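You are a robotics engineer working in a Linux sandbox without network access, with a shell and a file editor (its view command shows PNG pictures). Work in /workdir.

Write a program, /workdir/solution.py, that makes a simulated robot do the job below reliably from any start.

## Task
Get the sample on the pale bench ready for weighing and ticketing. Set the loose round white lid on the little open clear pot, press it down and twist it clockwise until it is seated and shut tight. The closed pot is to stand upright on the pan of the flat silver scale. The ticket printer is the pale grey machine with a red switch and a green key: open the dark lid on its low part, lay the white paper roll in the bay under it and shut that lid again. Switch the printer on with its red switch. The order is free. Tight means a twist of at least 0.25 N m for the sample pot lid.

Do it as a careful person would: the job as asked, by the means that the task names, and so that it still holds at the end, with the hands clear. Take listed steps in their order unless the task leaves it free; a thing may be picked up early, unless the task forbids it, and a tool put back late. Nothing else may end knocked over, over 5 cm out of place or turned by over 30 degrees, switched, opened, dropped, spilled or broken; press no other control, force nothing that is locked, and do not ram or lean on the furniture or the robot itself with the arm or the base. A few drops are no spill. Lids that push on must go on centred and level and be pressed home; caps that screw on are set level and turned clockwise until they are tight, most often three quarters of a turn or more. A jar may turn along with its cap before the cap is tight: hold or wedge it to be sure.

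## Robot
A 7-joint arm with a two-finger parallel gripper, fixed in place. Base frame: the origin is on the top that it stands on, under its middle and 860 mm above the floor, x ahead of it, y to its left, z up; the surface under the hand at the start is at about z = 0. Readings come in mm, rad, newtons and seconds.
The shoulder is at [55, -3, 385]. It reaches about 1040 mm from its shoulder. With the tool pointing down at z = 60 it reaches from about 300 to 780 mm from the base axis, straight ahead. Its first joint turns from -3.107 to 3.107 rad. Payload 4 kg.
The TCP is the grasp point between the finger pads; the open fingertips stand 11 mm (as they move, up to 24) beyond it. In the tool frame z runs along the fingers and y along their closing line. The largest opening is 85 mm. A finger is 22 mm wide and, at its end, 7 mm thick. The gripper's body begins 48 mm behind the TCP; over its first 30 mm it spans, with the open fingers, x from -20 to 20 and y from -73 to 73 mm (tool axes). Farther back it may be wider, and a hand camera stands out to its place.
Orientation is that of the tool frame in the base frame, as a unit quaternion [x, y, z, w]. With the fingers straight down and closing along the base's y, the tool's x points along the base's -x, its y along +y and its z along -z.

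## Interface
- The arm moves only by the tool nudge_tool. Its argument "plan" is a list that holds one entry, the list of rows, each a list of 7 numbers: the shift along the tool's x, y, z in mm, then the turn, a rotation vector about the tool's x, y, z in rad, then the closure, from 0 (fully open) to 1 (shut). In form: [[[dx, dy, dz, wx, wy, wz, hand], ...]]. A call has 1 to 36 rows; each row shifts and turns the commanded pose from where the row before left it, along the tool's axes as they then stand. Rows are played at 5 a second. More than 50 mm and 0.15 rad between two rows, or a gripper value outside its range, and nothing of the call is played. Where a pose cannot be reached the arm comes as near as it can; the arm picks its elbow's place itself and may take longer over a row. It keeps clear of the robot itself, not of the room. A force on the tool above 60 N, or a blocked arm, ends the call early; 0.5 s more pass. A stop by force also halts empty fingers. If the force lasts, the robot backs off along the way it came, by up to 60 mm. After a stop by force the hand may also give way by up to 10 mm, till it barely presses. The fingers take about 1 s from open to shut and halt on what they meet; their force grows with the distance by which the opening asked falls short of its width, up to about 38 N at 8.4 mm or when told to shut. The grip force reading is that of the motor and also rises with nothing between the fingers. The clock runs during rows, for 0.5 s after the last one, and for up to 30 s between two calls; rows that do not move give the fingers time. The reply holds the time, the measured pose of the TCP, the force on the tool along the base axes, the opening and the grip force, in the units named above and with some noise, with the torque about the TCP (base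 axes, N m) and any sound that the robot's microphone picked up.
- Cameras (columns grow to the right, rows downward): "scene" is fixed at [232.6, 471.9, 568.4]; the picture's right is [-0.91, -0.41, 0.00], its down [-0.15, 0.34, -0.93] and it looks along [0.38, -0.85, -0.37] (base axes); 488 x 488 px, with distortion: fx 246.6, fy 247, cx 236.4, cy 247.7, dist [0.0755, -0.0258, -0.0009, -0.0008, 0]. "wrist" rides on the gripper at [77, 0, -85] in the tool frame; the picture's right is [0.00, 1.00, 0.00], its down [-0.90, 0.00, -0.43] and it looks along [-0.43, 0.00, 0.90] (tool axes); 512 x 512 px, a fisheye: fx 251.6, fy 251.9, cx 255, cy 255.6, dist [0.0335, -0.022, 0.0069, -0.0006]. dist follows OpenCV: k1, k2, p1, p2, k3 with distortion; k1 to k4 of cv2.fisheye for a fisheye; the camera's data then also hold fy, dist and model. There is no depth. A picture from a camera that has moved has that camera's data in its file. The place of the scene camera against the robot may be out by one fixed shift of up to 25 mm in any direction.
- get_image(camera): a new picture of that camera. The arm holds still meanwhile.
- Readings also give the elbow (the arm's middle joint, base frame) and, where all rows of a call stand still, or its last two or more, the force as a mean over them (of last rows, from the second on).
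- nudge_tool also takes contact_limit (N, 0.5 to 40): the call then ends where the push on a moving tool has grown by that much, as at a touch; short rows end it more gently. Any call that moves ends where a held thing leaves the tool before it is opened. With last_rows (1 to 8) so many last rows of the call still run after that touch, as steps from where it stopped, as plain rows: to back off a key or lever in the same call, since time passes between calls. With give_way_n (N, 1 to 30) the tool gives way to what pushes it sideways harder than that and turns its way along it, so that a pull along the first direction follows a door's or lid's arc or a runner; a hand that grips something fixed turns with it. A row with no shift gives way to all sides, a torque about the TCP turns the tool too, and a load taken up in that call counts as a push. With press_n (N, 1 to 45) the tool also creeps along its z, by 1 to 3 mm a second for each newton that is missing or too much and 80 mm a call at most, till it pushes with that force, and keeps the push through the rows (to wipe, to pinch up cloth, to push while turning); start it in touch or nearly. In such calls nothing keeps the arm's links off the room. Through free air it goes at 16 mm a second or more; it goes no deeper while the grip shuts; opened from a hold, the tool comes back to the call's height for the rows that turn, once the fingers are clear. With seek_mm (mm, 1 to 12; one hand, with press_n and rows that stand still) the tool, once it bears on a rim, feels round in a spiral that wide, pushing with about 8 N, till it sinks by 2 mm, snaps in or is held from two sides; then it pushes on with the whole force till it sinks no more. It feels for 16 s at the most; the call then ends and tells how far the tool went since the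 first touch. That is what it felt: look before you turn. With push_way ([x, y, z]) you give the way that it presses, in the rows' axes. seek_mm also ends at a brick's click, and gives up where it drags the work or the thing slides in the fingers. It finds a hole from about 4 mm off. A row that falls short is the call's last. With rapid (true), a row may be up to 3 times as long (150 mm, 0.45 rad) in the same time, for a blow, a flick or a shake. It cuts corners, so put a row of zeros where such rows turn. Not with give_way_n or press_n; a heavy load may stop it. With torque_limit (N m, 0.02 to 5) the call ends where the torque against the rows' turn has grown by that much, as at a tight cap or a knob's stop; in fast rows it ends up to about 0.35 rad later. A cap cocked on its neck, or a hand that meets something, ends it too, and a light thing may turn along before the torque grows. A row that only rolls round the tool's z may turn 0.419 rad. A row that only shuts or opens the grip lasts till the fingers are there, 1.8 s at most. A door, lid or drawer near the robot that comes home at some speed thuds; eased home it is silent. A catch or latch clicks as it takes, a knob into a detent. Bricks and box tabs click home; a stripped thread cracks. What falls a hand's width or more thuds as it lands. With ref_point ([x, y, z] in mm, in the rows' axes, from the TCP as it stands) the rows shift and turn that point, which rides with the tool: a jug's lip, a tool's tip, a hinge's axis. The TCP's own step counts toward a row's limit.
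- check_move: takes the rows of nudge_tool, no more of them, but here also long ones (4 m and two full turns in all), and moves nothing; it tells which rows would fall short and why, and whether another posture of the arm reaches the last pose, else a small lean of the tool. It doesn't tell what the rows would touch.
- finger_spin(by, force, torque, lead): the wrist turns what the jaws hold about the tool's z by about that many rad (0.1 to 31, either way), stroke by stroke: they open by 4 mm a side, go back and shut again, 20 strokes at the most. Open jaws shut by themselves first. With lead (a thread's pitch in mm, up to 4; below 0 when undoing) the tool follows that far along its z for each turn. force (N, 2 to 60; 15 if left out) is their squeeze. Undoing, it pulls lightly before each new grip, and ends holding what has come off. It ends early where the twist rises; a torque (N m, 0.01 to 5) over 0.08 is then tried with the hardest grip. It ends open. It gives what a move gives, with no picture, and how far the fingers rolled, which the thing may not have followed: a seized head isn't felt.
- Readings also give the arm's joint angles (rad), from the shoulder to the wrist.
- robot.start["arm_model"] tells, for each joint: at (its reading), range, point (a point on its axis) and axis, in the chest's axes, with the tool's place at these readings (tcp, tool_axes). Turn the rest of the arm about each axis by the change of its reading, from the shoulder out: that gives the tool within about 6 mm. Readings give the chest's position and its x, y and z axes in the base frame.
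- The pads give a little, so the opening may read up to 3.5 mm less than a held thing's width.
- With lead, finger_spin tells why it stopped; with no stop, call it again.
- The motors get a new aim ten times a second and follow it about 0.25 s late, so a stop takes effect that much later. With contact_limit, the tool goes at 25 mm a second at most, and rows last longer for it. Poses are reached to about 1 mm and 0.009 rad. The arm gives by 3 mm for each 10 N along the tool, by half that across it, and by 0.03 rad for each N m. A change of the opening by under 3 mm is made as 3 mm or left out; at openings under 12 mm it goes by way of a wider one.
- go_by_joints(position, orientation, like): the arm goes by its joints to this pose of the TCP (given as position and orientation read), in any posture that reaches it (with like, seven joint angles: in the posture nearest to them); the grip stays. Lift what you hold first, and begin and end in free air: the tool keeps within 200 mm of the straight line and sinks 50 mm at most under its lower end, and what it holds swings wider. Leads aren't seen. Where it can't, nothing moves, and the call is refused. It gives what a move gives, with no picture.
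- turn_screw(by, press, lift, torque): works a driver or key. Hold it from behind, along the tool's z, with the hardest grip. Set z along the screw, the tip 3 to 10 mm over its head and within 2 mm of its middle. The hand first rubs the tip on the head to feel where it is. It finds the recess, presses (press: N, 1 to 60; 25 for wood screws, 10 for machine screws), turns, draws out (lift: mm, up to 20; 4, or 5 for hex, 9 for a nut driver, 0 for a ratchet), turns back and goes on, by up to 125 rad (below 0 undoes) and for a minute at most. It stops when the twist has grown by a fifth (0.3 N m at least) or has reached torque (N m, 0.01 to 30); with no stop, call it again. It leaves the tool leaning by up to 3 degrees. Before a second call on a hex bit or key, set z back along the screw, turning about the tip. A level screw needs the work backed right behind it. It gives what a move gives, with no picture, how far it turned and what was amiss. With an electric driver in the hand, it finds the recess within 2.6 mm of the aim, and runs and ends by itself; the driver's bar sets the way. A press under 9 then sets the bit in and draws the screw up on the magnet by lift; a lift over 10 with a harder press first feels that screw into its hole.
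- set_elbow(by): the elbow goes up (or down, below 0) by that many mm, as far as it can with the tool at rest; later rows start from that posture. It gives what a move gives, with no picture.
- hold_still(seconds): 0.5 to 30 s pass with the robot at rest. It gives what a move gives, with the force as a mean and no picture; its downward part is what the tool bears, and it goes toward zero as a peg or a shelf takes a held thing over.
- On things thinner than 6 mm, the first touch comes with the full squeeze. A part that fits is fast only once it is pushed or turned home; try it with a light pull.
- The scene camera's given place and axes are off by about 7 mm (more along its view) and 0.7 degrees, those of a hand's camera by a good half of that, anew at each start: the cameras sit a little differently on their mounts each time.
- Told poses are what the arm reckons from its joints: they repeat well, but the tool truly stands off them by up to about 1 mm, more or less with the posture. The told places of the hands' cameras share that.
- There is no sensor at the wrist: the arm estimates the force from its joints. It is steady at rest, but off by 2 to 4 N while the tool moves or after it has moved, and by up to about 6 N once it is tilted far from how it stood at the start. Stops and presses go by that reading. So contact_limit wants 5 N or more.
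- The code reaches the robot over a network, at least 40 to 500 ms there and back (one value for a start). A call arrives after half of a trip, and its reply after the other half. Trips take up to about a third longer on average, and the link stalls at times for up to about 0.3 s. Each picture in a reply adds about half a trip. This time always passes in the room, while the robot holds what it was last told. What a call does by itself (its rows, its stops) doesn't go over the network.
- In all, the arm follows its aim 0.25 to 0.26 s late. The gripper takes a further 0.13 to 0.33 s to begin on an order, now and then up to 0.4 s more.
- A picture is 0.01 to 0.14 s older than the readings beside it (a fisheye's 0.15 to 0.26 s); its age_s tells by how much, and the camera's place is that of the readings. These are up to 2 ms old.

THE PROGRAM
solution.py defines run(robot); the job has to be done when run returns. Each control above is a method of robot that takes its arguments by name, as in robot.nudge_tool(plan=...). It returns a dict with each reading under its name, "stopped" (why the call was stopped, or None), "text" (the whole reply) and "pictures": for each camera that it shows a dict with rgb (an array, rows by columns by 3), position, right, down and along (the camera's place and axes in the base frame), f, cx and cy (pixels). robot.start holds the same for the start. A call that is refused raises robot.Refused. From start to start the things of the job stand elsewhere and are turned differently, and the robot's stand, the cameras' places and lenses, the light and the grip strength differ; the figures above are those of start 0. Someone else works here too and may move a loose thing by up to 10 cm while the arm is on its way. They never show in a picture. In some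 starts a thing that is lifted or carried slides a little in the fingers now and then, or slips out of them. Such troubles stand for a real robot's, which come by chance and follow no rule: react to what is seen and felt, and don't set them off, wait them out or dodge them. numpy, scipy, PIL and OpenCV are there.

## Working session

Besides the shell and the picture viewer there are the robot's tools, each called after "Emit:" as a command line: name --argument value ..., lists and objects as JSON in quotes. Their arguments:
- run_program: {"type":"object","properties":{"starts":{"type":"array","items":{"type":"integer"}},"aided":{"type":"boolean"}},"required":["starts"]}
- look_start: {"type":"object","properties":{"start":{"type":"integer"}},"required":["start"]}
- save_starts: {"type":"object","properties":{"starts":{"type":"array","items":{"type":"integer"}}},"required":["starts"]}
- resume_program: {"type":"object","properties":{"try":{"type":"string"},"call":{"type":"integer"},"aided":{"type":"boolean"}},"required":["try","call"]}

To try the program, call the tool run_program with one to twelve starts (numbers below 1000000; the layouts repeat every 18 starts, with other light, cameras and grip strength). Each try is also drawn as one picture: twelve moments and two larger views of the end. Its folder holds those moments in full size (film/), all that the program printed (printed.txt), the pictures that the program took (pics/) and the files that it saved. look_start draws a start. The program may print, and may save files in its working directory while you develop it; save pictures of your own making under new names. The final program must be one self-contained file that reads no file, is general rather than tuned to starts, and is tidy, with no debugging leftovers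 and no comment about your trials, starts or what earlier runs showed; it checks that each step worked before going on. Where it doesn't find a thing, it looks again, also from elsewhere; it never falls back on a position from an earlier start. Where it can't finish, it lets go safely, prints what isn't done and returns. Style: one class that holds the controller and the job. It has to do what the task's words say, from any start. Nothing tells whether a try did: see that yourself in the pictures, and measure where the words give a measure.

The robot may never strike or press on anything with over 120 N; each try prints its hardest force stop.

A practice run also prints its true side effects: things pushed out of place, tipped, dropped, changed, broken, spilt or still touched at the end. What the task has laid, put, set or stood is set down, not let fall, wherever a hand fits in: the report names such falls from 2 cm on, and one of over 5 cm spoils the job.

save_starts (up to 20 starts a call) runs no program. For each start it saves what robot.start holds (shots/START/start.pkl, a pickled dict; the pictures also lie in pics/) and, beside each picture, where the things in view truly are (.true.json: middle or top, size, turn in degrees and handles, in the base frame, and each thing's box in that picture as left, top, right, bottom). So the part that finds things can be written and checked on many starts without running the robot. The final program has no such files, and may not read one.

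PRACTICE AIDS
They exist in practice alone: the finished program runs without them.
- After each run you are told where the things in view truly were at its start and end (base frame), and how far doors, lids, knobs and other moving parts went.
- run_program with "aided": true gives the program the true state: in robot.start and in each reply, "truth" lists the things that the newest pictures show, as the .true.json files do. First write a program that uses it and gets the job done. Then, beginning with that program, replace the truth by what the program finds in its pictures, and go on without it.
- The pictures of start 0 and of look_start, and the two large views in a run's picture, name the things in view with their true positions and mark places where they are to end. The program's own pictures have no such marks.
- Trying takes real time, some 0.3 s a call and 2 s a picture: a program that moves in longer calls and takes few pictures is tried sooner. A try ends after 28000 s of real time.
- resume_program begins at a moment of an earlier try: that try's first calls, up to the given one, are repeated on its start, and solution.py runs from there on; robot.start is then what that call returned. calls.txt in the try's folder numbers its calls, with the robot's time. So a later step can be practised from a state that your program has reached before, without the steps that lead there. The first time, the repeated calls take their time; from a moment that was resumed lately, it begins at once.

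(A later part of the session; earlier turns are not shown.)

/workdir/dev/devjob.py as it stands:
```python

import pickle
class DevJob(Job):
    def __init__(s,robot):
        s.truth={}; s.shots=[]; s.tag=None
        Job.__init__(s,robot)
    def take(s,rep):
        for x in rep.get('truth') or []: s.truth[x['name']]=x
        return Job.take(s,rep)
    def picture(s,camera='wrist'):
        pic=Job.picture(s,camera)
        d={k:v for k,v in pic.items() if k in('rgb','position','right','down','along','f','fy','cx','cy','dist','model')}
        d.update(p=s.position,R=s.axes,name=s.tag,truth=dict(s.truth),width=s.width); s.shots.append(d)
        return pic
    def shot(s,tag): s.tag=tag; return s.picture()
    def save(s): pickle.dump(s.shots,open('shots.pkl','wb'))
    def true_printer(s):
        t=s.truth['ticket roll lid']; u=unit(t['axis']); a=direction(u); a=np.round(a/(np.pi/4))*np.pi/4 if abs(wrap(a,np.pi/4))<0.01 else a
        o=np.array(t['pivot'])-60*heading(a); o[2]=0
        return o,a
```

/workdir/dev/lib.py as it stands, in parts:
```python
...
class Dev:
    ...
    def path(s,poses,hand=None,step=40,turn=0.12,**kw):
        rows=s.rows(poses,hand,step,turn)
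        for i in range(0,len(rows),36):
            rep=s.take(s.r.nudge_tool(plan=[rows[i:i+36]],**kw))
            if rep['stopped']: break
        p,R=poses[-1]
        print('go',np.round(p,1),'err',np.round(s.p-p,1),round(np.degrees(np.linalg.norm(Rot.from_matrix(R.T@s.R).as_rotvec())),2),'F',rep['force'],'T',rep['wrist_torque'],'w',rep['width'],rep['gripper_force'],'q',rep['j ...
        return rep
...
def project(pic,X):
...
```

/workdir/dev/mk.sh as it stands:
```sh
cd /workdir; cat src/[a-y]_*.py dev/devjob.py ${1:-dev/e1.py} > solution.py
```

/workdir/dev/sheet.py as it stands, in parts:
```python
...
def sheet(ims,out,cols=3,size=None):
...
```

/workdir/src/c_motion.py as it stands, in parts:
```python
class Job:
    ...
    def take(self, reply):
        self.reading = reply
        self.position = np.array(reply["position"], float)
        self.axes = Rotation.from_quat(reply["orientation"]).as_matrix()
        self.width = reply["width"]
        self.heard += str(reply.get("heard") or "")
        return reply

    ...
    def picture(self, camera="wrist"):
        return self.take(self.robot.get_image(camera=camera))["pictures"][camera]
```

```bash
cd /workdir; cat dev/lib.py dev/sheet.py dev/rep.py; cat shots/0/*.true.json 2>/dev/null | head -100; ls shots/0 shots/0/pics
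```

```text
import numpy as np, pickle, cv2
from scipy.spatial.transform import Rotation as Rot
def unit(v):
    v=np.asarray(v,float); return v/np.linalg.norm(v)
def frame(z,x):
    z=unit(z); x=np.asarray(x,float); x=unit(x-z*(x@z)); return np.column_stack([x,np.cross(z,x),z])
CAM_P=np.array([77.,0,-85]); CAM_A=unit([-0.4308,0,0.9025])
class Dev:
    def __init__(s,robot):
        s.r=robot; s.hand=0.0; s.n=0; s.take(robot.start); s.truth={}
        s.shots=[]
        s.tr(robot.start)
    def tr(s,rep):
        t=rep.get('truth')
        if t:
            if isinstance(t,dict): t=t.get('things',t)
            for x in t: s.truth[x['name']]=x
    def take(s,rep):
        s.last=rep
        if 'position' in rep:
            s.p=np.array(rep['position'],float); s.R=Rot.from_quat(rep['orientation']).as_matrix()
        return rep
    def rows(s,poses,hand=None,step=40,turn=0.12):
        p,R=s.p,s.R; out=[]
        if hand is not None: s.hand=hand
        for q,Q in poses:
            q=np.asarray(q,float)
            w=Rot.from_matrix(R.T@Q).as_rotvec()
            n=max(1,int(np.ceil(max(np.linalg.norm(q-p)/step,np.linalg.norm(w)/turn))))
            for i in range(n):
                Ri=R@Rot.from_rotvec(w*i/n).as_matrix()
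                out.append([*map(float,Ri.T@(q-p)/n),*map(float,w/n),s.hand])
            p,R=q,Q
        return out
    def go(s,p,R=None,hand=None,step=40,turn=0.12,**kw):
        return s.path([(p,s.R if R is None else R)],hand,step,turn,**kw)
    def path(s,poses,hand=None,step=40,turn=0.12,**kw):
        rows=s.rows(poses,hand,step,turn)
        for i in range(0,len(rows),36):
            rep=s.take(s.r.nudge_tool(plan=[rows[i:i+36]],**kw))
            if rep['stopped']: break
        p,R=poses[-1]
        print('go',np.round(p,1),'err',np.round(s.p-p,1),round(np.degrees(np.linalg.norm(Rot.from_matrix(R.T@s.R).as_rotvec())),2),'F',rep['force'],'T',rep['wrist_torque'],'w',rep['width'],rep['gripper_force'],'q',rep['joint angles'],rep['stopped'],'t',rep['time_s'])
        return rep
    def grip(s,h):
        s.hand=h
        rep=s.take(s.r.nudge_tool(plan=[[[0,0,0,0,0,0,h]]*3]))
        print('grip',h,rep['width'],rep['gripper_force'],rep['position'],rep['force'],rep['stopped'])
        return rep
    def shot(s,cam='wrist',name=None):
        rep=s.r.get_image(camera=cam); s.tr(rep); s.take(rep)
        pic=dict(rep['pictures'][cam]); pic['p']=s.p; pic['R']=s.R; pic['name']=name; pic['truth']=dict(s.truth); pic['width']=rep.get('width')
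        s.shots.append(pic); return pic
    def save(s):
        pickle.dump(s.shots,open('shots.pkl','wb'))
    def look(s,target,dist,az,el,name=None,roll=0):
        """camera looks at target from azimuth az (direction of view), pitch el below level"""
        a=np.array([np.cos(az)*np.cos(el),np.sin(az)*np.cos(el),-np.sin(el)])
        right=np.array([-np.sin(az),np.cos(az),0.])
        down=np.cross(a,right)
        C=np.column_stack([right,down,a])@Rot.from_rotvec([0,0,roll]).as_matrix()
        Ct=np.column_stack([[0,1,0],np.cross(CAM_A,[0,1,0]),CAM_A])
        R=C@Ct.T
        p=np.asarray(target)-a*dist-R@CAM_P
        s.go(p,R); return s.shot(name=name)
class Arm:
    def __init__(s,start):
        m=start['arm_model']; s.at=np.array(m['at']); s.lim=np.array(m['range'])
        C=np.array(start['chest position']); A=np.array(start['chest axes']).T
        s.pt=np.array(m['point'])@A.T+C; s.ax=np.array(m['axis'])@A.T; s.ax/=np.linalg.norm(s.ax,axis=1)[:,None]
        s.tcp=A@np.array(m['tcp'])+C; s.R0=Rot.from_matrix(A@np.array(m['tool_axes']).T).as_matrix()
        s.K=np.array([[[0,-a[2],a[1]],[a[2],0,-a[0]],[-a[1],a[0],0]] for a in s.ax]); s.K2=s.K@s.K
    def fk(s,q):
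        d=q-s.at; Rs=np.eye(3)+np.sin(d)[:,None,None]*s.K+(1-np.cos(d))[:,None,None]*s.K2
        R=np.eye(3); t=np.zeros(3); P=np.empty((7,3)); A=np.empty((7,3))
        for i in range(7):
            P[i]=R@s.pt[i]+t; A[i]=R@s.ax[i]
            R=R@Rs[i]; t=P[i]-R@s.pt[i]
        return R@s.tcp+t,R@s.R0,P,A
    def ik(s,p,R,q=None,n=60):
        if q is None:
            w=p-R[:,2]*310; az=np.arctan2(w[1],w[0]-60)
            best=None
            for q7 in (0,2.2,-2.2):
                r=s.ik(p,R,np.array([az*s.ax[0][2],0.7,0,1.3,0,1.0,q7]))
                if r is not None: return r
            return None
        q=np.array(q,float)
        for it in range(n):
            t,Q,P,A=s.fk(q)
            e=np.r_[(p-t)/300,Rot.from_matrix(R@Q.T).as_rotvec()]
            J=np.vstack([np.cross(A,t-P).T/300,A.T])
            Ji=J.T@np.linalg.inv(J@J.T+1e-3*np.eye(6))
            z=np.zeros(7); z[2]=-q[2]*0.5
            dq=Ji@e+(z-Ji@(J@z))*(it<n-20)
            q=np.clip(q+dq*min(1,0.5/np.abs(dq).max()),s.lim[:,0],s.lim[:,1])
            if np.abs(dq).max()<1e-3: break
        return q if np.linalg.norm(e)<3e-3 else None
def project(pic,X):
    C=np.array([pic['right'],pic['down'],pic['along']]); Y=(np.asarray(X,float)-pic['position'])@C.T
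    k=pic['dist']
    if pic['model']=='fisheye':
        r=np.hypot(Y[...,0],Y[...,1])+1e-9; t=np.arctan2(r,Y[...,2]); t2=t*t
        g=t*(1+t2*(k[0]+t2*(k[1]+t2*(k[2]+t2*k[3]))))/r
        x,y=Y[...,0]*g,Y[...,1]*g
    else:
        a,b=Y[...,0]/Y[...,2],Y[...,1]/Y[...,2]; r2=a*a+b*b; g=1+r2*(k[0]+r2*(k[1]+r2*k[4]))
        x=a*g+2*k[2]*a*b+k[3]*(r2+2*a*a); y=b*g+k[2]*(r2+2*b*b)+2*k[3]*a*b
    return np.stack([pic['f']*x+pic['cx'],pic['fy']*y+pic['cy']],-1)
def ortho(pic,o,eu,ev,ur,vr,res=0.5,grid=20):
    u=np.arange(ur[0],ur[1],res); v=np.arange(vr[1],vr[0],-res)
    X=np.asarray(o)+u[None,:,None]*np.asarray(eu)+v[:,None,None]*np.asarray(ev)
    m=project(pic,X).astype(np.float32)
    im=cv2.remap(pic['rgb'],m[...,0],m[...,1],cv2.INTER_CUBIC)
    if grid:
        for g in range(int(np.ceil(ur[0]/grid))*grid,int(ur[1]),grid):
            x=int((g-ur[0])/res); im[::6,x]=(255,255,0); cv2.putText(im,str(g),(x-8,10),0,0.33,(0,255,255),1)
        for g in range(int(np.ceil((vr[0]+1)/grid))*grid,int(vr[1]),grid):
            y=int((vr[1]-g)/res); im[y,::6]=(255,255,0); cv2.putText(im,str(g),(0,y+3),0,0.33,(0,255,255),1)
    return im
def tool(az,tilt,roll=0):
    """tool leaning toward azimuth az by tilt from straight down; roll 0 puts the camera on the outer side"""
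    h=np.array([np.cos(az),np.sin(az),0]); z=h*np.sin(tilt)+np.array([0,0,-np.cos(tilt)]); x=h*np.cos(tilt)+np.array([0,0,np.sin(tilt)])
    return frame(z,x)@Rot.from_rotvec([0,0,roll]).as_matrix()
def _jump(s,p,R):
    if not hasattr(s,'arm'): s.arm=Arm(s.r.start if 'arm_model' in s.r.start else ARM0)
    q=s.arm.ik(np.asarray(p,float),R)
    if q is None: print('no ik',p); return None
    rep=s.take(s.r.go_by_joints(position=list(map(float,p)),orientation=list(map(float,Rot.from_matrix(R).as_quat())),like=list(map(float,q))))
    print('jump',np.round(p),'err',np.round(s.p-p,1),np.round(q,2),rep['joint angles'],rep['stopped'],rep['time_s'])
    return rep
Dev.jump=_jump
def _view(s,target,dist,R,name=None,jump=False):
    p=np.asarray(target)-R@(CAM_A*dist+CAM_P)
    if jump: s.jump(p,R)
    else: s.go(p,R)
    return s.shot(name=name)
Dev.view=_view
def printer(d):
    t=d.truth['ticket roll lid']; u=unit(t['axis']); v=np.cross([0,0,1],u)
    o=np.array(t['pivot'])-60*u; o[2]=0
    return o,np.column_stack([u,v,[0,0,1]])
def openlid(d,off=30):
    rad=np.radians
    o,F=printer(d); P=lambda *x:o+F@np.array(x,float)
    az0=np.arctan2(-F[1,1],-F[0,1])
    R=tool(az0+rad(off),rad(60)); tip=np.array([11,0,24.]); at=lambda *x:P(*x)-R@tip
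    d.grip(1); d.jump(at(6,190,200),R)
    d.path([(at(6,160,98),R),(at(6,140,98),R)])
    d.path([(at(6,140,120),R)]+[(at(6,120*np.cos(rad(a)),110+120*np.sin(rad(a))),R) for a in (15,30,45,60,75,90,101)],step=10)
    d.go(at(6,80,270),R)
import sys, pickle, numpy as np, cv2, glob
from PIL import Image
def sheet(ims,out,cols=3,size=None):
    if size: ims=[np.array(Image.fromarray(i).resize((size,int(size*i.shape[0]/i.shape[1])),Image.LANCZOS)) for i in ims]
    h=max(i.shape[0] for i in ims); w=max(i.shape[1] for i in ims)
    rows=(len(ims)+cols-1)//cols
    S=np.zeros((rows*h,cols*w,3),np.uint8)
    for k,i in enumerate(ims):
        if i.ndim==2: i=np.dstack([i]*3)
        S[k//cols*h:k//cols*h+i.shape[0],k%cols*w:k%cols*w+i.shape[1]]=i
    Image.fromarray(S).save(out)
if __name__=='__main__':
    run=glob.glob(f'runs/{sys.argv[1]}_*')[0]
    fs=sorted(glob.glob(run+'/pics/*.png'))
    idx=eval(sys.argv[2]); cols=int(sys.argv[3]); size=int(sys.argv[4])
    crop=eval(sys.argv[5]) if len(sys.argv)>5 else None
    ims=[]
    for i in idx:
        if i>=len(fs): continue
        im=Image.open(fs[i]).convert('RGB')
        if crop: im=im.crop(crop)
        im=np.array(im.resize((size,int(size*im.size[1]/im.size[0])),Image.LANCZOS))
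        cv2.putText(im,f'{i}:'+fs[i].split('/')[-1][:-4],(3,14),0,0.5,(255,255,0),1)
        ims.append(im)
    print(len(fs))
    sheet(ims,'dev/s.png',cols)
import sys,glob
for r in sorted(glob.glob('runs/*')):
    n=int(r.split('/')[1][:3])
    if int(sys.argv[1])<=n<=int(sys.argv[2] if len(sys.argv)>2 else 999):
        print('==',r); print(open(r+'/printed.txt').read()[-int(sys.argv[3]) if len(sys.argv)>3 else 0:])
shots/0:
pics
start.pkl

shots/0/pics:
000_scene.json
000_scene.png
000_scene.true.json
000_wrist.json
000_wrist.png
000_wrist.true.json
```

```bash
cd /workdir; python3 - <<'E'
s=open('src/c_motion.py').read()
s=s.replace('''        return self.take(self.robot.get_image(camera=camera))["pictures"][camera]''','''        return self.robot.get_image(camera=camera)["pictures"][camera]''')
open('src/c_motion.py','w').write(s)
s=open('dev/devjob.py').read()
s=s.replace('''        pic=Job.picture(s,camera)
''','''        rep=s.robot.get_image(camera=camera); pic=rep['pictures'][camera]
        for x in rep.get('truth') or []: s.truth[x['name']]=x
''')
s=s.replace("'dist','model')}","'dist','model','age_s')}")
open('dev/devjob.py','w').write(s)
E
sh dev/mk.sh; cat shots/0/pics/000_wrist.true.json; cat shots/0/pics/000_scene.true.json; cat shots/0/pics/000_wrist.json; df -h /workdir
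```

```text
{"time_s": 0.0, "things": [{"name": "sample pot", "centre": [280.0, -102.0, 20.0], "size": [45.0, 45.0, 40.0], "yaw": 30.0, "tilt": 0, "foot_top_z": [0.0, 40.0], "box": [368, 200, 397, 227]}, {"name": "check scale pan", "top": [360.0, -308.0, 18.0], "size": [146.0, 140.0], "yaw": 180.0}, {"name": "ticket roll lid", "centre": [681.0, -489.0, 110.0], "handles": [[680.0, -413.0, 110.0]], "moves": "turns", "axis": [1.0, 0.0, 0.0], "pivot": [740.0, -553.0, 110.0], "now": -0.0, "shut_open": [0.0, 105.0], "box": [174, 364, 237, 399]}, {"name": "ticket roll", "centre": [658.0, -38.0, 26.0], "size": [78.0, 52.0, 52.0], "yaw": 48.0, "tilt": 0, "foot_top_z": [0.0, 52.0]}, {"name": "ticket station power switch", "centre": [713.0, -414.0, 72.0], "handles": [[713.0, -409.0, 82.0]], "moves": "turns", "axis": [1.0, 0.0, 0.0], "pivot": [713.0, -415.0, 72.0], "now": -8.0, "shut_open": [-8.0, 8.0]}, {"name": "slate blue tester bottle pump", "centre": [260.0, -537.0, 194.0], "handles": [[260.0, -540.0, 203.0]], "moves": "slides", "axis": [0.0, 0.0, -1.0], "now": -0.0, "shut_open": [0.0, 8.0], "box": [109, 219, 146, 245]}, {"name": "copper brown shampoo bottle pump", "centre": [132.0, -546.0, 206.0], "handles": [[130.0, -550.0, 212.0]], "moves": "slides", "axis": [0.0, 0.0, -1.0], "now": -0.0, "shut_open": [0.0, 8.0], "box": [80, 115, 126, 155]}, {"name": "sage green hair oil box flap", "centre": [20.0, -528.0, 152.0], "handles": [[22.0, -510.0, 153.0]], "moves": "turns", "axis": [0.99, -0.1, 0.0], "pivot": [18.0, -552.0, 153.0], "now": -0.0, "shut_open": [0.0, 160.0], "box": [105, 33, 154, 83]}, {"name": "slate blue tester bottle", "centre": [260.0, -540.0, 88.0], "size": [86.0, 54.0, 176.0], "yaw": -180.0, "tilt": 0, "foot_top_z": [0.0, 177.0], "box": [119, 177, 182, 245]}, {"name":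 "copper brown shampoo bottle", "centre": [130.0, -550.0, 93.0], "size": [61.0, 60.0, 186.0], "yaw": 180.0, "tilt": 0, "foot_top_z": [0.0, 186.0], "box": [94, 104, 177, 160]}, {"name": "white price ticket", "centre": [250.0, -750.0, 457.0], "size": [76.0, 42.0, 1.0], "yaw": -180.0, "tilt": 90, "foot_top_z": [436.0, 478.0]}, {"name": "hair oil box flap", "centre": [-65.0, -238.0, 152.0], "handles": [[-61.0, -220.0, 153.0]], "moves": "turns", "axis": [0.98, -0.17, 0.0], "pivot": [-69.0, -262.0, 153.0], "now": -0.0, "shut_open": [0.0, 160.0], "box": [319, -21, 379, 25]}, {"name": "check scale", "centre": [360.0, -290.0, 9.0], "size": [170.0, 220.0, 18.0], "yaw": 180.0, "tilt": 0, "foot_top_z": [0.0, 18.0], "box": [236, 207, 346, 283]}, {"name": "sage green hair oil box flap", "centre": [-70.0, -508.0, 152.0], "handles": [[-73.0, -490.0, 153.0]], "moves": "turns", "axis": [0.99, 0.14, 0.0], "pivot": [-67.0, -532.0, 153.0], "now": -0.0, "shut_open": [0.0, 160.0], "box": [116, -21, 176, 26]}, {"name": "check scale tare button", "centre": [305.0, -204.0, 19.0], "handles": [[305.0, -204.0, 21.0]], "moves": "slides", "axis": [0.0, 0.0, -1.0], "now": -0.0, "shut_open": [0.0, 2.0], "box": [330, 219, 339, 227]}, {"name": "navy hair mask tube", "centre": [-50.0, -380.0, 104.0], "size": [70.0, 45.0, 193.0], "yaw": -168.0, "tilt": 0, "foot_top_z": [7.0, 200.0], "box": [224, -36, 259, 49]}]}{"time_s": 0.0, "things": [{"name": "sample pot", "centre": [280.0, -102.0, 20.0], "size": [45.0, 45.0, 40.0], "yaw": 30.0, "tilt": 0, "foot_top_z": [0.0, 40.0], "box": [298, 347, 316, 371]}, {"name": "check scale pan", "top": [360.0, -308.0, 18.0], "size": [146.0, 140.0], "yaw": 180.0}, {"name": "ticket roll lid", "centre": [681.0, -489.0, 110.0], "handles": [[680.0, -413.0, 110.0]], "moves": "turns",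 "axis": [1.0, 0.0, 0.0], "pivot": [740.0, -553.0, 110.0], "now": -0.0, "shut_open": [0.0, 105.0], "box": [216, 248, 252, 263]}, {"name": "ticket roll", "centre": [658.0, -38.0, 26.0], "size": [78.0, 52.0, 52.0], "yaw": 48.0, "tilt": 0, "foot_top_z": [0.0, 52.0], "box": [164, 321, 194, 345]}, {"name": "ticket station power switch", "centre": [713.0, -414.0, 72.0], "handles": [[713.0, -409.0, 82.0]], "moves": "turns", "axis": [1.0, 0.0, 0.0], "pivot": [713.0, -415.0, 72.0], "now": -8.0, "shut_open": [-8.0, 8.0], "box": [217, 264, 222, 271]}, {"name": "slate blue tester bottle pump", "centre": [260.0, -537.0, 194.0], "handles": [[260.0, -540.0, 203.0]], "moves": "slides", "axis": [0.0, 0.0, -1.0], "now": -0.0, "shut_open": [0.0, 8.0], "box": [330, 244, 339, 252]}, {"name": "copper brown shampoo bottle pump", "centre": [132.0, -546.0, 206.0], "handles": [[130.0, -550.0, 212.0]], "moves": "slides", "axis": [0.0, 0.0, -1.0], "now": -0.0, "shut_open": [0.0, 8.0], "box": [368, 246, 379, 254]}, {"name": "sage green hair oil box flap", "centre": [20.0, -528.0, 152.0], "handles": [[22.0, -510.0, 153.0]], "moves": "turns", "axis": [0.99, -0.1, 0.0], "pivot": [18.0, -552.0, 153.0], "now": -0.0, "shut_open": [0.0, 160.0], "box": [396, 266, 417, 274]}, {"name": "slate blue tester bottle", "centre": [260.0, -540.0, 88.0], "size": [86.0, 54.0, 176.0], "yaw": -180.0, "tilt": 0, "foot_top_z": [0.0, 177.0], "box": [317, 250, 345, 294]}, {"name": "copper brown shampoo bottle", "centre": [130.0, -550.0, 93.0], "size": [61.0, 60.0, 186.0], "yaw": 180.0, "tilt": 0, "foot_top_z": [0.0, 186.0], "box": [354, 253, 380, 301]}, {"name": "white price ticket", "centre": [250.0, -750.0, 457.0], "size": [76.0, 42.0, 1.0], "yaw": -180.0, "tilt": 90, "foot_top_z": [436.0, 478.0], "box": [341, 169, 353, 179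]}, {"name": "hair oil box flap", "centre": [-65.0, -238.0, 152.0], "handles": [[-61.0, -220.0, 153.0]], "moves": "turns", "axis": [0.98, -0.17, 0.0], "pivot": [-69.0, -262.0, 153.0], "now": -0.0, "shut_open": [0.0, 160.0]}, {"name": "check scale", "centre": [360.0, -290.0, 9.0], "size": [170.0, 220.0, 18.0], "yaw": 180.0, "tilt": 0, "foot_top_z": [0.0, 18.0], "box": [260, 294, 320, 341]}, {"name": "sage green hair oil box flap", "centre": [-70.0, -508.0, 152.0], "handles": [[-73.0, -490.0, 153.0]], "moves": "turns", "axis": [0.99, 0.14, 0.0], "pivot": [-67.0, -532.0, 153.0], "now": -0.0, "shut_open": [0.0, 160.0]}, {"name": "check scale tare button", "centre": [305.0, -204.0, 19.0], "handles": [[305.0, -204.0, 21.0]], "moves": "slides", "axis": [0.0, 0.0, -1.0], "now": -0.0, "shut_open": [0.0, 2.0], "box": [301, 331, 307, 336]}, {"name": "navy hair mask tube", "centre": [-50.0, -380.0, 104.0], "size": [70.0, 45.0, 193.0], "yaw": -168.0, "tilt": 0, "foot_top_z": [7.0, 200.0]}]}{"position": [155.4, -362.8, 487.0], "right": [0.0011, 1.0, -0.0017], "down": [0.9025, -0.0002, 0.4308], "along": [0.4308, -0.002, -0.9025], "f": 251.6, "cx": 255.0, "cy": 255.6, "fy": 251.9, "dist": [0.0335, -0.022, 0.0069, -0.0006], "model": "fisheye", "age_s": 0.214}Filesystem      Size  Used Avail Use% Mounted on
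/dev/vda        252G  1.5G   80G   2% /
```

Emit:
run_program --starts '[9,10,12]' --aided true

```text
start 9: the program ran to its end; ended at 122 s after 69 calls; force stops 0; side effects: none; picture: runs/012_start9/film.png
truly, at the start (base frame, mm): sample pot middle [168.0, -250.0, 20.0], turned 99.0 degrees; check scale pan top [72.0, -508.0, 18.0], turned 135.0 degrees; ticket roll lid middle [172.0, -863.0, 110.0], turned to -0.0 degrees (shut 0.0, open 105.0); ticket roll middle [625.0, -576.0, 26.0], turned 15.0 degrees; ticket station power switch middle [247.0, -832.0, 72.0], turned to -8.0 degrees (shut -8.0, open 8.0)
truly, at the end (base frame, mm): sample pot middle [168.0, -250.0, 20.0], turned 99.0 degrees; check scale pan top [72.0, -508.0, 18.0], turned 135.0 degrees; ticket roll lid middle [172.0, -863.0, 110.0], turned to -0.0 degrees (shut 0.0, open 105.0); ticket roll middle [625.0, -576.0, 26.0], turned 15.0 degrees; ticket station power switch middle [247.0, -832.0, 72.0], turned to -8.0 degrees (shut -8.0, open 8.0); green print key middle [207.0, -794.0, 73.0], slid to -0.0 (shut 0.0, open 4.0); rubber stamp middle [177.0, -672.0, 39.0], turned 145.0 degrees; price ticket station plug middle [-13.0, -847.0, 85.0], turned 135.0 degrees; price ticket station middle [226.0, -893.0, 95.0], turned 135.0 degrees; return slip card middle [286.0, -605.0, 0.0], turned 139.0 degrees; ink pad middle [-28.0, -707.0, 8.0], turned 135.0 degrees; price ticket station cord middle [34.0, -861.0, 14.0]; check scale middle [85.0, -495.0, 9.0], turned 135.0 degrees; old yellow offer ticket middle [417.0, -742.0, 0.0], turned 123.0 degrees; slate blue tester bottle pump middle [-160.0, -599.0, 194.0], slid to -0.0 (shut 0.0, open 8.0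); sample pot lid middle [339.0, -467.0, 6.0], turned 135.0 degrees
truly, parts that move: ticket roll lid turns from 0 (shut) to 105 (open) degrees: -0 at the start, -0 to -0 on the way, -0 at the end; ticket station power switch turns from -8 (shut) to 8 (open) degrees: -8 at the start, -8 to -8 on the way, -8 at the end; check scale tare button slides from 0 (shut) to 2 (open) mm: -0 at the start, -0 to -0 on the way, -0 at the end; slate blue tester bottle pump slides from 0 (shut) to 8 (open) mm: -0 at the start, -0 to -0 on the way, -0 at the end; green print key slides from 0 (shut) to 4 (open) mm: -0 at the start, -0 to -0 on the way, -0 at the end; hair oil box flap turns from 0 (shut) to 160 (open) degrees: -0 at the start, -0 to -0 on the way, -0 at the end; sage green hair oil box flap turns from 0 (shut) to 160 (open) degrees: -0 at the start, -0 to -0 on the way, -0 at the end; spray bottle trigger turns from 0 (shut) to 20 (open) degrees: -0 at the start, -0 to -0 on the way, -0 at the end

start 10: the program ran to its end; ended at 85 s after 60 calls; force stops 0; side effects: none; picture: runs/012_start10/film.png
truly, at the start (base frame, mm): sample pot middle [182.0, 226.0, 20.0], turned 132.0 degrees; check scale pan top [437.0, 72.0, 18.0], turned -135.0 degrees; ticket roll lid middle [792.0, 172.0, 110.0], turned to -0.0 degrees (shut 0.0, open 105.0); ticket roll middle [432.0, 612.0, 26.0], turned -153.0 degrees; ticket station power switch middle [762.0, 247.0, 72.0], turned to -8.0 degrees (shut -8.0, open 8.0); sample pot lid middle [396.0, 339.0, 6.0], turned -135.0 degrees; return slip card middle [534.0, 286.0, 0.0], turned -131.0 degrees; rubber stamp middle [601.0, 177.0, 39.0], turned -125.0 degrees; check scale tare button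 middle [325.0, 107.0, 19.0], slid to -0.0 (shut 0.0, open 2.0); check scale middle [424.0, 85.0, 9.0], turned -135.0 degrees; green print key middle [723.0, 207.0, 73.0], slid to -0.0 (shut 0.0, open 4.0)
truly, at the end (base frame, mm): sample pot middle [182.0, 226.0, 20.0], turned 132.0 degrees; check scale pan top [437.0, 72.0, 18.0], turned -135.0 degrees; ticket roll lid middle [792.0, 172.0, 110.0], turned to -0.0 degrees (shut 0.0, open 105.0); ticket roll middle [432.0, 612.0, 26.0], turned -153.0 degrees; ticket station power switch middle [762.0, 247.0, 72.0], turned to -8.0 degrees (shut -8.0, open 8.0); green print key middle [723.0, 207.0, 73.0], slid to -0.0 (shut 0.0, open 4.0); rubber stamp middle [601.0, 177.0, 39.0], turned -125.0 degrees; price ticket station plug middle [776.0, -13.0, 85.0], turned -135.0 degrees; price ticket station middle [822.0, 226.0, 95.0], turned -135.0 degrees; return slip card middle [534.0, 286.0, 0.0], turned -131.0 degrees; ink pad middle [636.0, -28.0, 8.0], turned -135.0 degrees; price ticket station cord middle [790.0, 34.0, 14.0]; check scale middle [424.0, 85.0, 9.0], turned -135.0 degrees; old yellow offer ticket middle [672.0, 417.0, 0.0], turned -147.0 degrees; slate blue tester bottle pump middle [528.0, -160.0, 194.0], slid to -0.0 (shut 0.0, open 8.0); sample pot lid middle [396.0, 339.0, 6.0], turned -135.0 degrees
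truly, parts that move: ticket roll lid turns from 0 (shut) to 105 (open) degrees: -0 at the start, -0 to -0 on the way, -0 at the end; ticket station power switch turns from -8 (shut) to 8 (open) degrees: -8 at the start, -8 to -8 on the way, -8 at the end; check scale tare button slides from 0 (shut) to 2 (open) mm: -0 at the start, -0 to -0 on the way, -0 at the end; green print key slides from 0 (shut) to 4 (open) mm: -0 at the start, -0 to -0 on the way, -0 at the end; slate blue tester bottle pump slides from 0 (shut) to 8 (open) mm: -0 at the start, -0 to -0 on the way, -0 at the end; copper brown shampoo bottle pump slides from 0 (shut) to 8 (open) mm: -0 at the start, -0 to -0 on the way, -0 at the end; sage green hair oil box flap turns from 0 (shut) to 160 (open) degrees: -0 at the start, -0 to -0 on the way, -0 at the end; plum shampoo box flap turns from 0 (shut) to 160 (open) degrees: -0 at the start, -0 to -0 on the way, -0 at the end

start 12: the program ran to its end; ended at 126 s after 77 calls; force stops 0; side effects: none; picture: runs/012_start12/film.png
truly, at the start (base frame, mm): sample pot middle [694.0, -13.0, 20.0], turned 120.0 degrees; check scale pan top [540.0, 258.0, 18.0], turned 0.0 degrees; ticket roll lid middle [219.0, 439.0, 110.0], turned to -0.0 degrees (shut 0.0, open 105.0); ticket roll middle [322.0, -61.0, 26.0], turned 171.0 degrees; ticket station power switch middle [187.0, 364.0, 72.0], turned to -8.0 degrees (shut -8.0, open 8.0)
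truly, at the end (base frame, mm): sample pot middle [694.0, -13.0, 20.0], turned 120.0 degrees; check scale pan top [540.0, 258.0, 18.0], turned 0.0 degrees; ticket roll lid middle [219.0, 439.0, 110.0], turned to -0.0 degrees (shut 0.0, open 105.0); ticket roll middle [322.0, -61.0, 26.0], turned 171.0 degrees; ticket station power switch middle [187.0, 364.0, 72.0], turned to -8.0 degrees (shut -8.0, open 8.0); green print key middle [242.0, 365.0, 73.0], slid to -0.0 (shut 0.0, open 4.0); rubber stamp middle [350.0, 300.0, 39.0], turned 10.0 degrees; price ticket station plug middle [360.0, 558.0, 85.0], turned 0.0 degrees; price ticket station middle [159.0, 421.0, 95.0], turned 0.0 degrees; return slip card middle [320.0, 175.0, 0.0], turned 4.0 degrees; ink pad middle [470.0, 470.0, 8.0], turned 0.0 degrees; price ticket station cord middle [317.0, 534.0, 14.0]; check scale middle [540.0, 240.0, 9.0], turned 0.0 degrees; old yellow offer ticket middle [130.0, 180.0, 0.0], turned -12.0 degrees; sample pot lid middle [380.0, 40.0, 6.0], turned 0.0 degrees; slate blue tester bottle middle [640.0, 490.0, 88.0], turned 0.0 degrees
truly, parts that move: ticket roll lid turns from 0 (shut) to 105 (open) degrees: -0 at the start, -0 to -0 on the way, -0 at the end; ticket station power switch turns from -8 (shut) to 8 (open) degrees: -8 at the start, -8 to -8 on the way, -8 at the end; check scale tare button slides from 0 (shut) to 2 (open) mm: -0 at the start, -0 to -0 on the way, -0 at the end; green print key slides from 0 (shut) to 4 (open) mm: -0 at the start, -0 to -0 on the way, -0 at the end; slate blue tester bottle pump slides from 0 (shut) to 8 (open) mm: -0 at the start, -0 to -0 on the way, -0 at the end; hair oil box flap turns from 0 (shut) to 160 (open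) degrees: -0 at the start, -0 to -0 on the way, -0 at the end; hair mask flip lid turns from 0 (shut) to 150 (open) degrees: -0 at the start, -0 to -0 on the way, -0 at the end; copper brown shampoo bottle pump slides from 0 (shut) to 8 (open) mm: -0 at the start, -0 to -0 on the way, -0 at the end
```

```bash
cd /workdir; cat > dev/ss.py <<'E'
import sys,pickle,glob,cv2,numpy as np
sys.path.insert(0,'dev')
from sheet import sheet
def load(run): return pickle.load(open(glob.glob(f'runs/{run}*')[0]+'/shots.pkl','rb'))
if __name__=='__main__':
    S=load(sys.argv[1]); idx=eval(sys.argv[2]); cols=int(sys.argv[3]); size=int(sys.argv[4])
    ims=[]
    for i in idx:
        if i>=len(S): continue
        im=cv2.resize(S[i]['rgb'],(size,size),interpolation=cv2.INTER_AREA if size<512 else cv2.INTER_CUBIC)
        cv2.putText(im,f"{i}:{S[i]['name']}",(3,14),0,0.5,(255,255,0),1); ims.append(im)
    sheet(ims,'dev/s.png',cols)
E
python3 dev/ss.py 012_start12 "range(24)" 6 300; cat runs/012_*/printed.txt
```

```text
(no output)
```

View /workdir/dev/s.png

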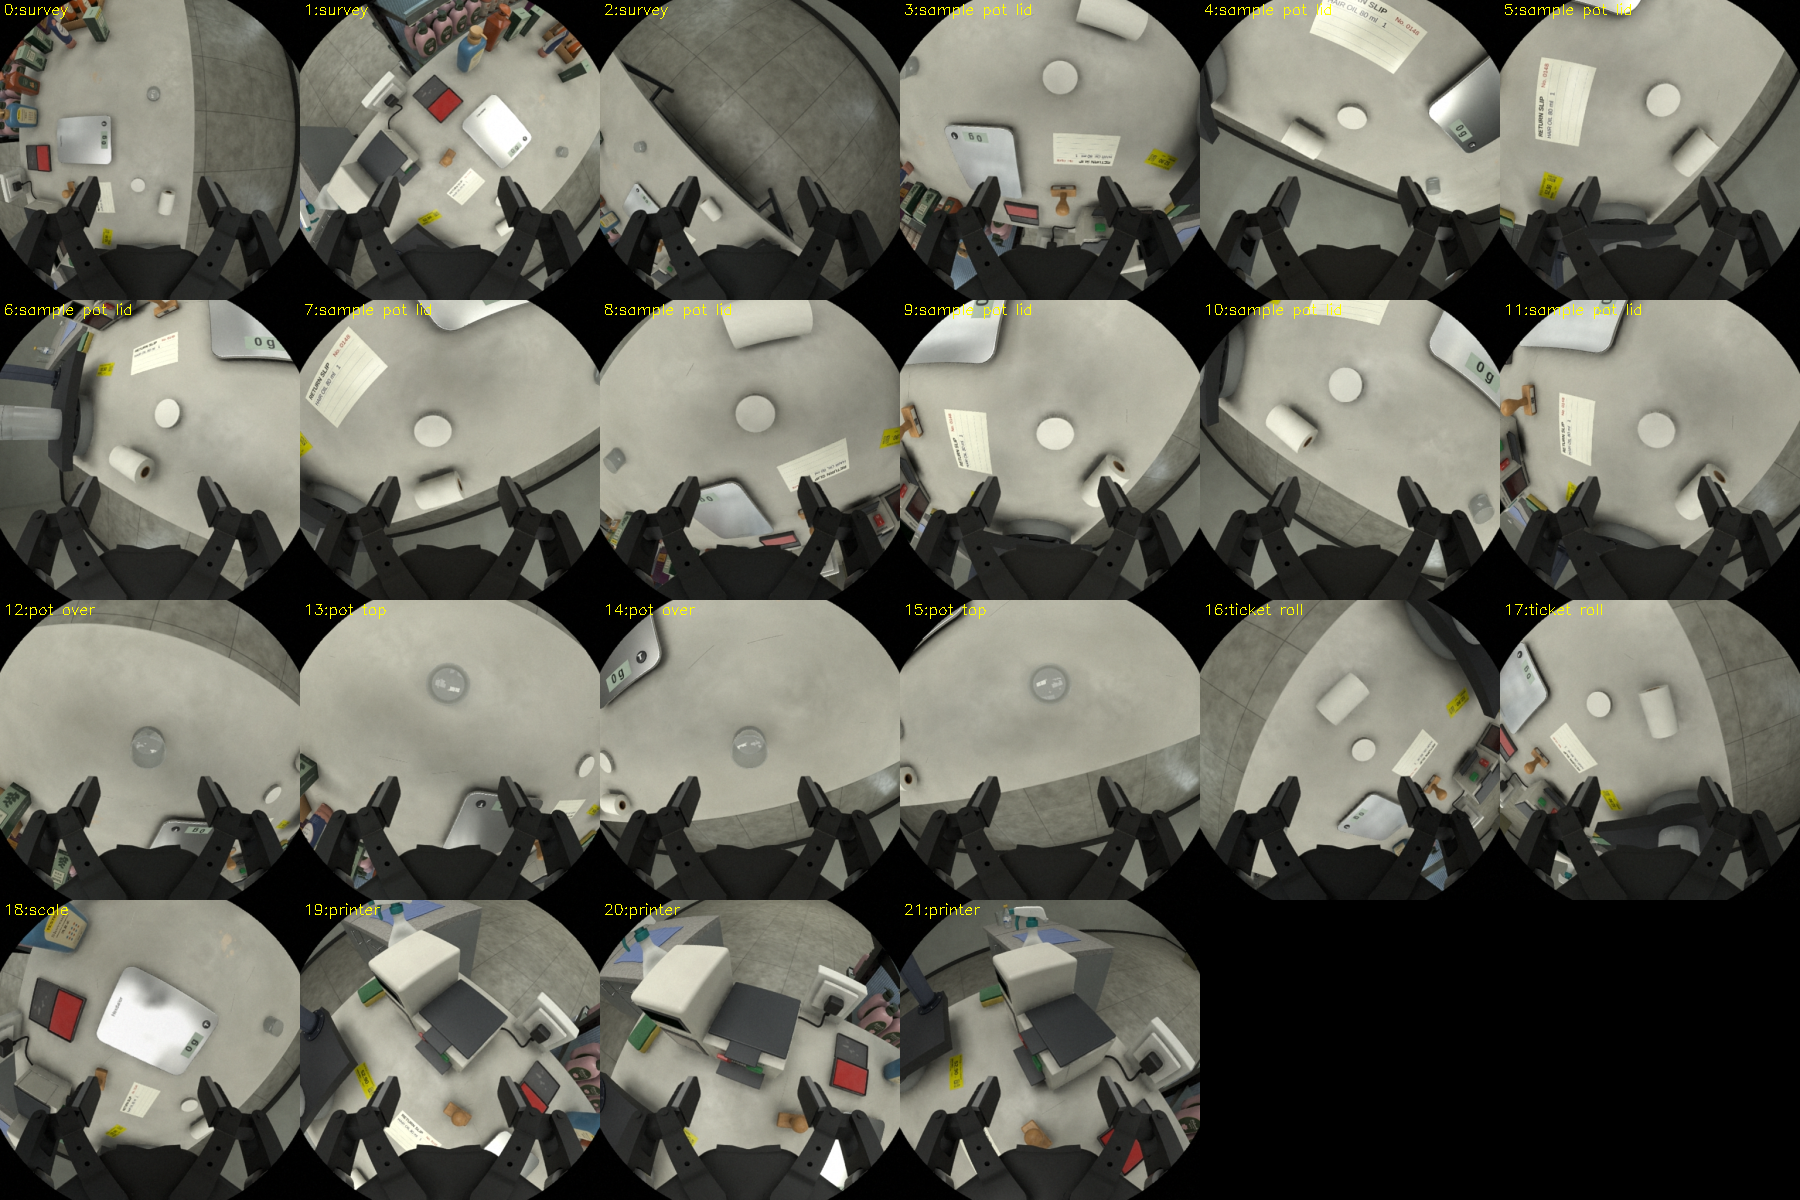

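```bash
cd /workdir; cat > dev/crop.py <<'E'
import sys; sys.path.insert(0,'dev')
from ss import *; from lib import project
def crop(s,c,half,size):
    u=project(s,np.array(c,float)); d=np.linalg.norm(np.array(c)-s['position']); h=half*251/d
    M=np.array([[2*h/size,0,u[0]-h],[0,2*h/size,u[1]-h]])
    return cv2.warpAffine(s['rgb'],M,(size,size),flags=cv2.INTER_CUBIC|cv2.WARP_INVERSE_MAP)
if __name__=='__main__':
    ims=[]
    for r in ('012_start9','012_start10','012_start12'):
        S=load(r)
        L=[s for s in S if s['name']=='sample pot lid'][:3]
        for s in L: ims.append(crop(s,s['truth']['sample pot lid']['centre'],45,300))
        for s in [s for s in S if s['name'] and s['name'].startswith('pot')][:2]: ims.append(crop(s,s['truth']['sample pot']['centre'],45,300))
        for s in [s for s in S if s['name']=='ticket roll'][:1]: ims.append(crop(s,s['truth']['ticket roll']['centre'],65,300))
    sheet(ims,'dev/s.png',6)
E
python3 dev/crop.py
```

```text
(no output)
```

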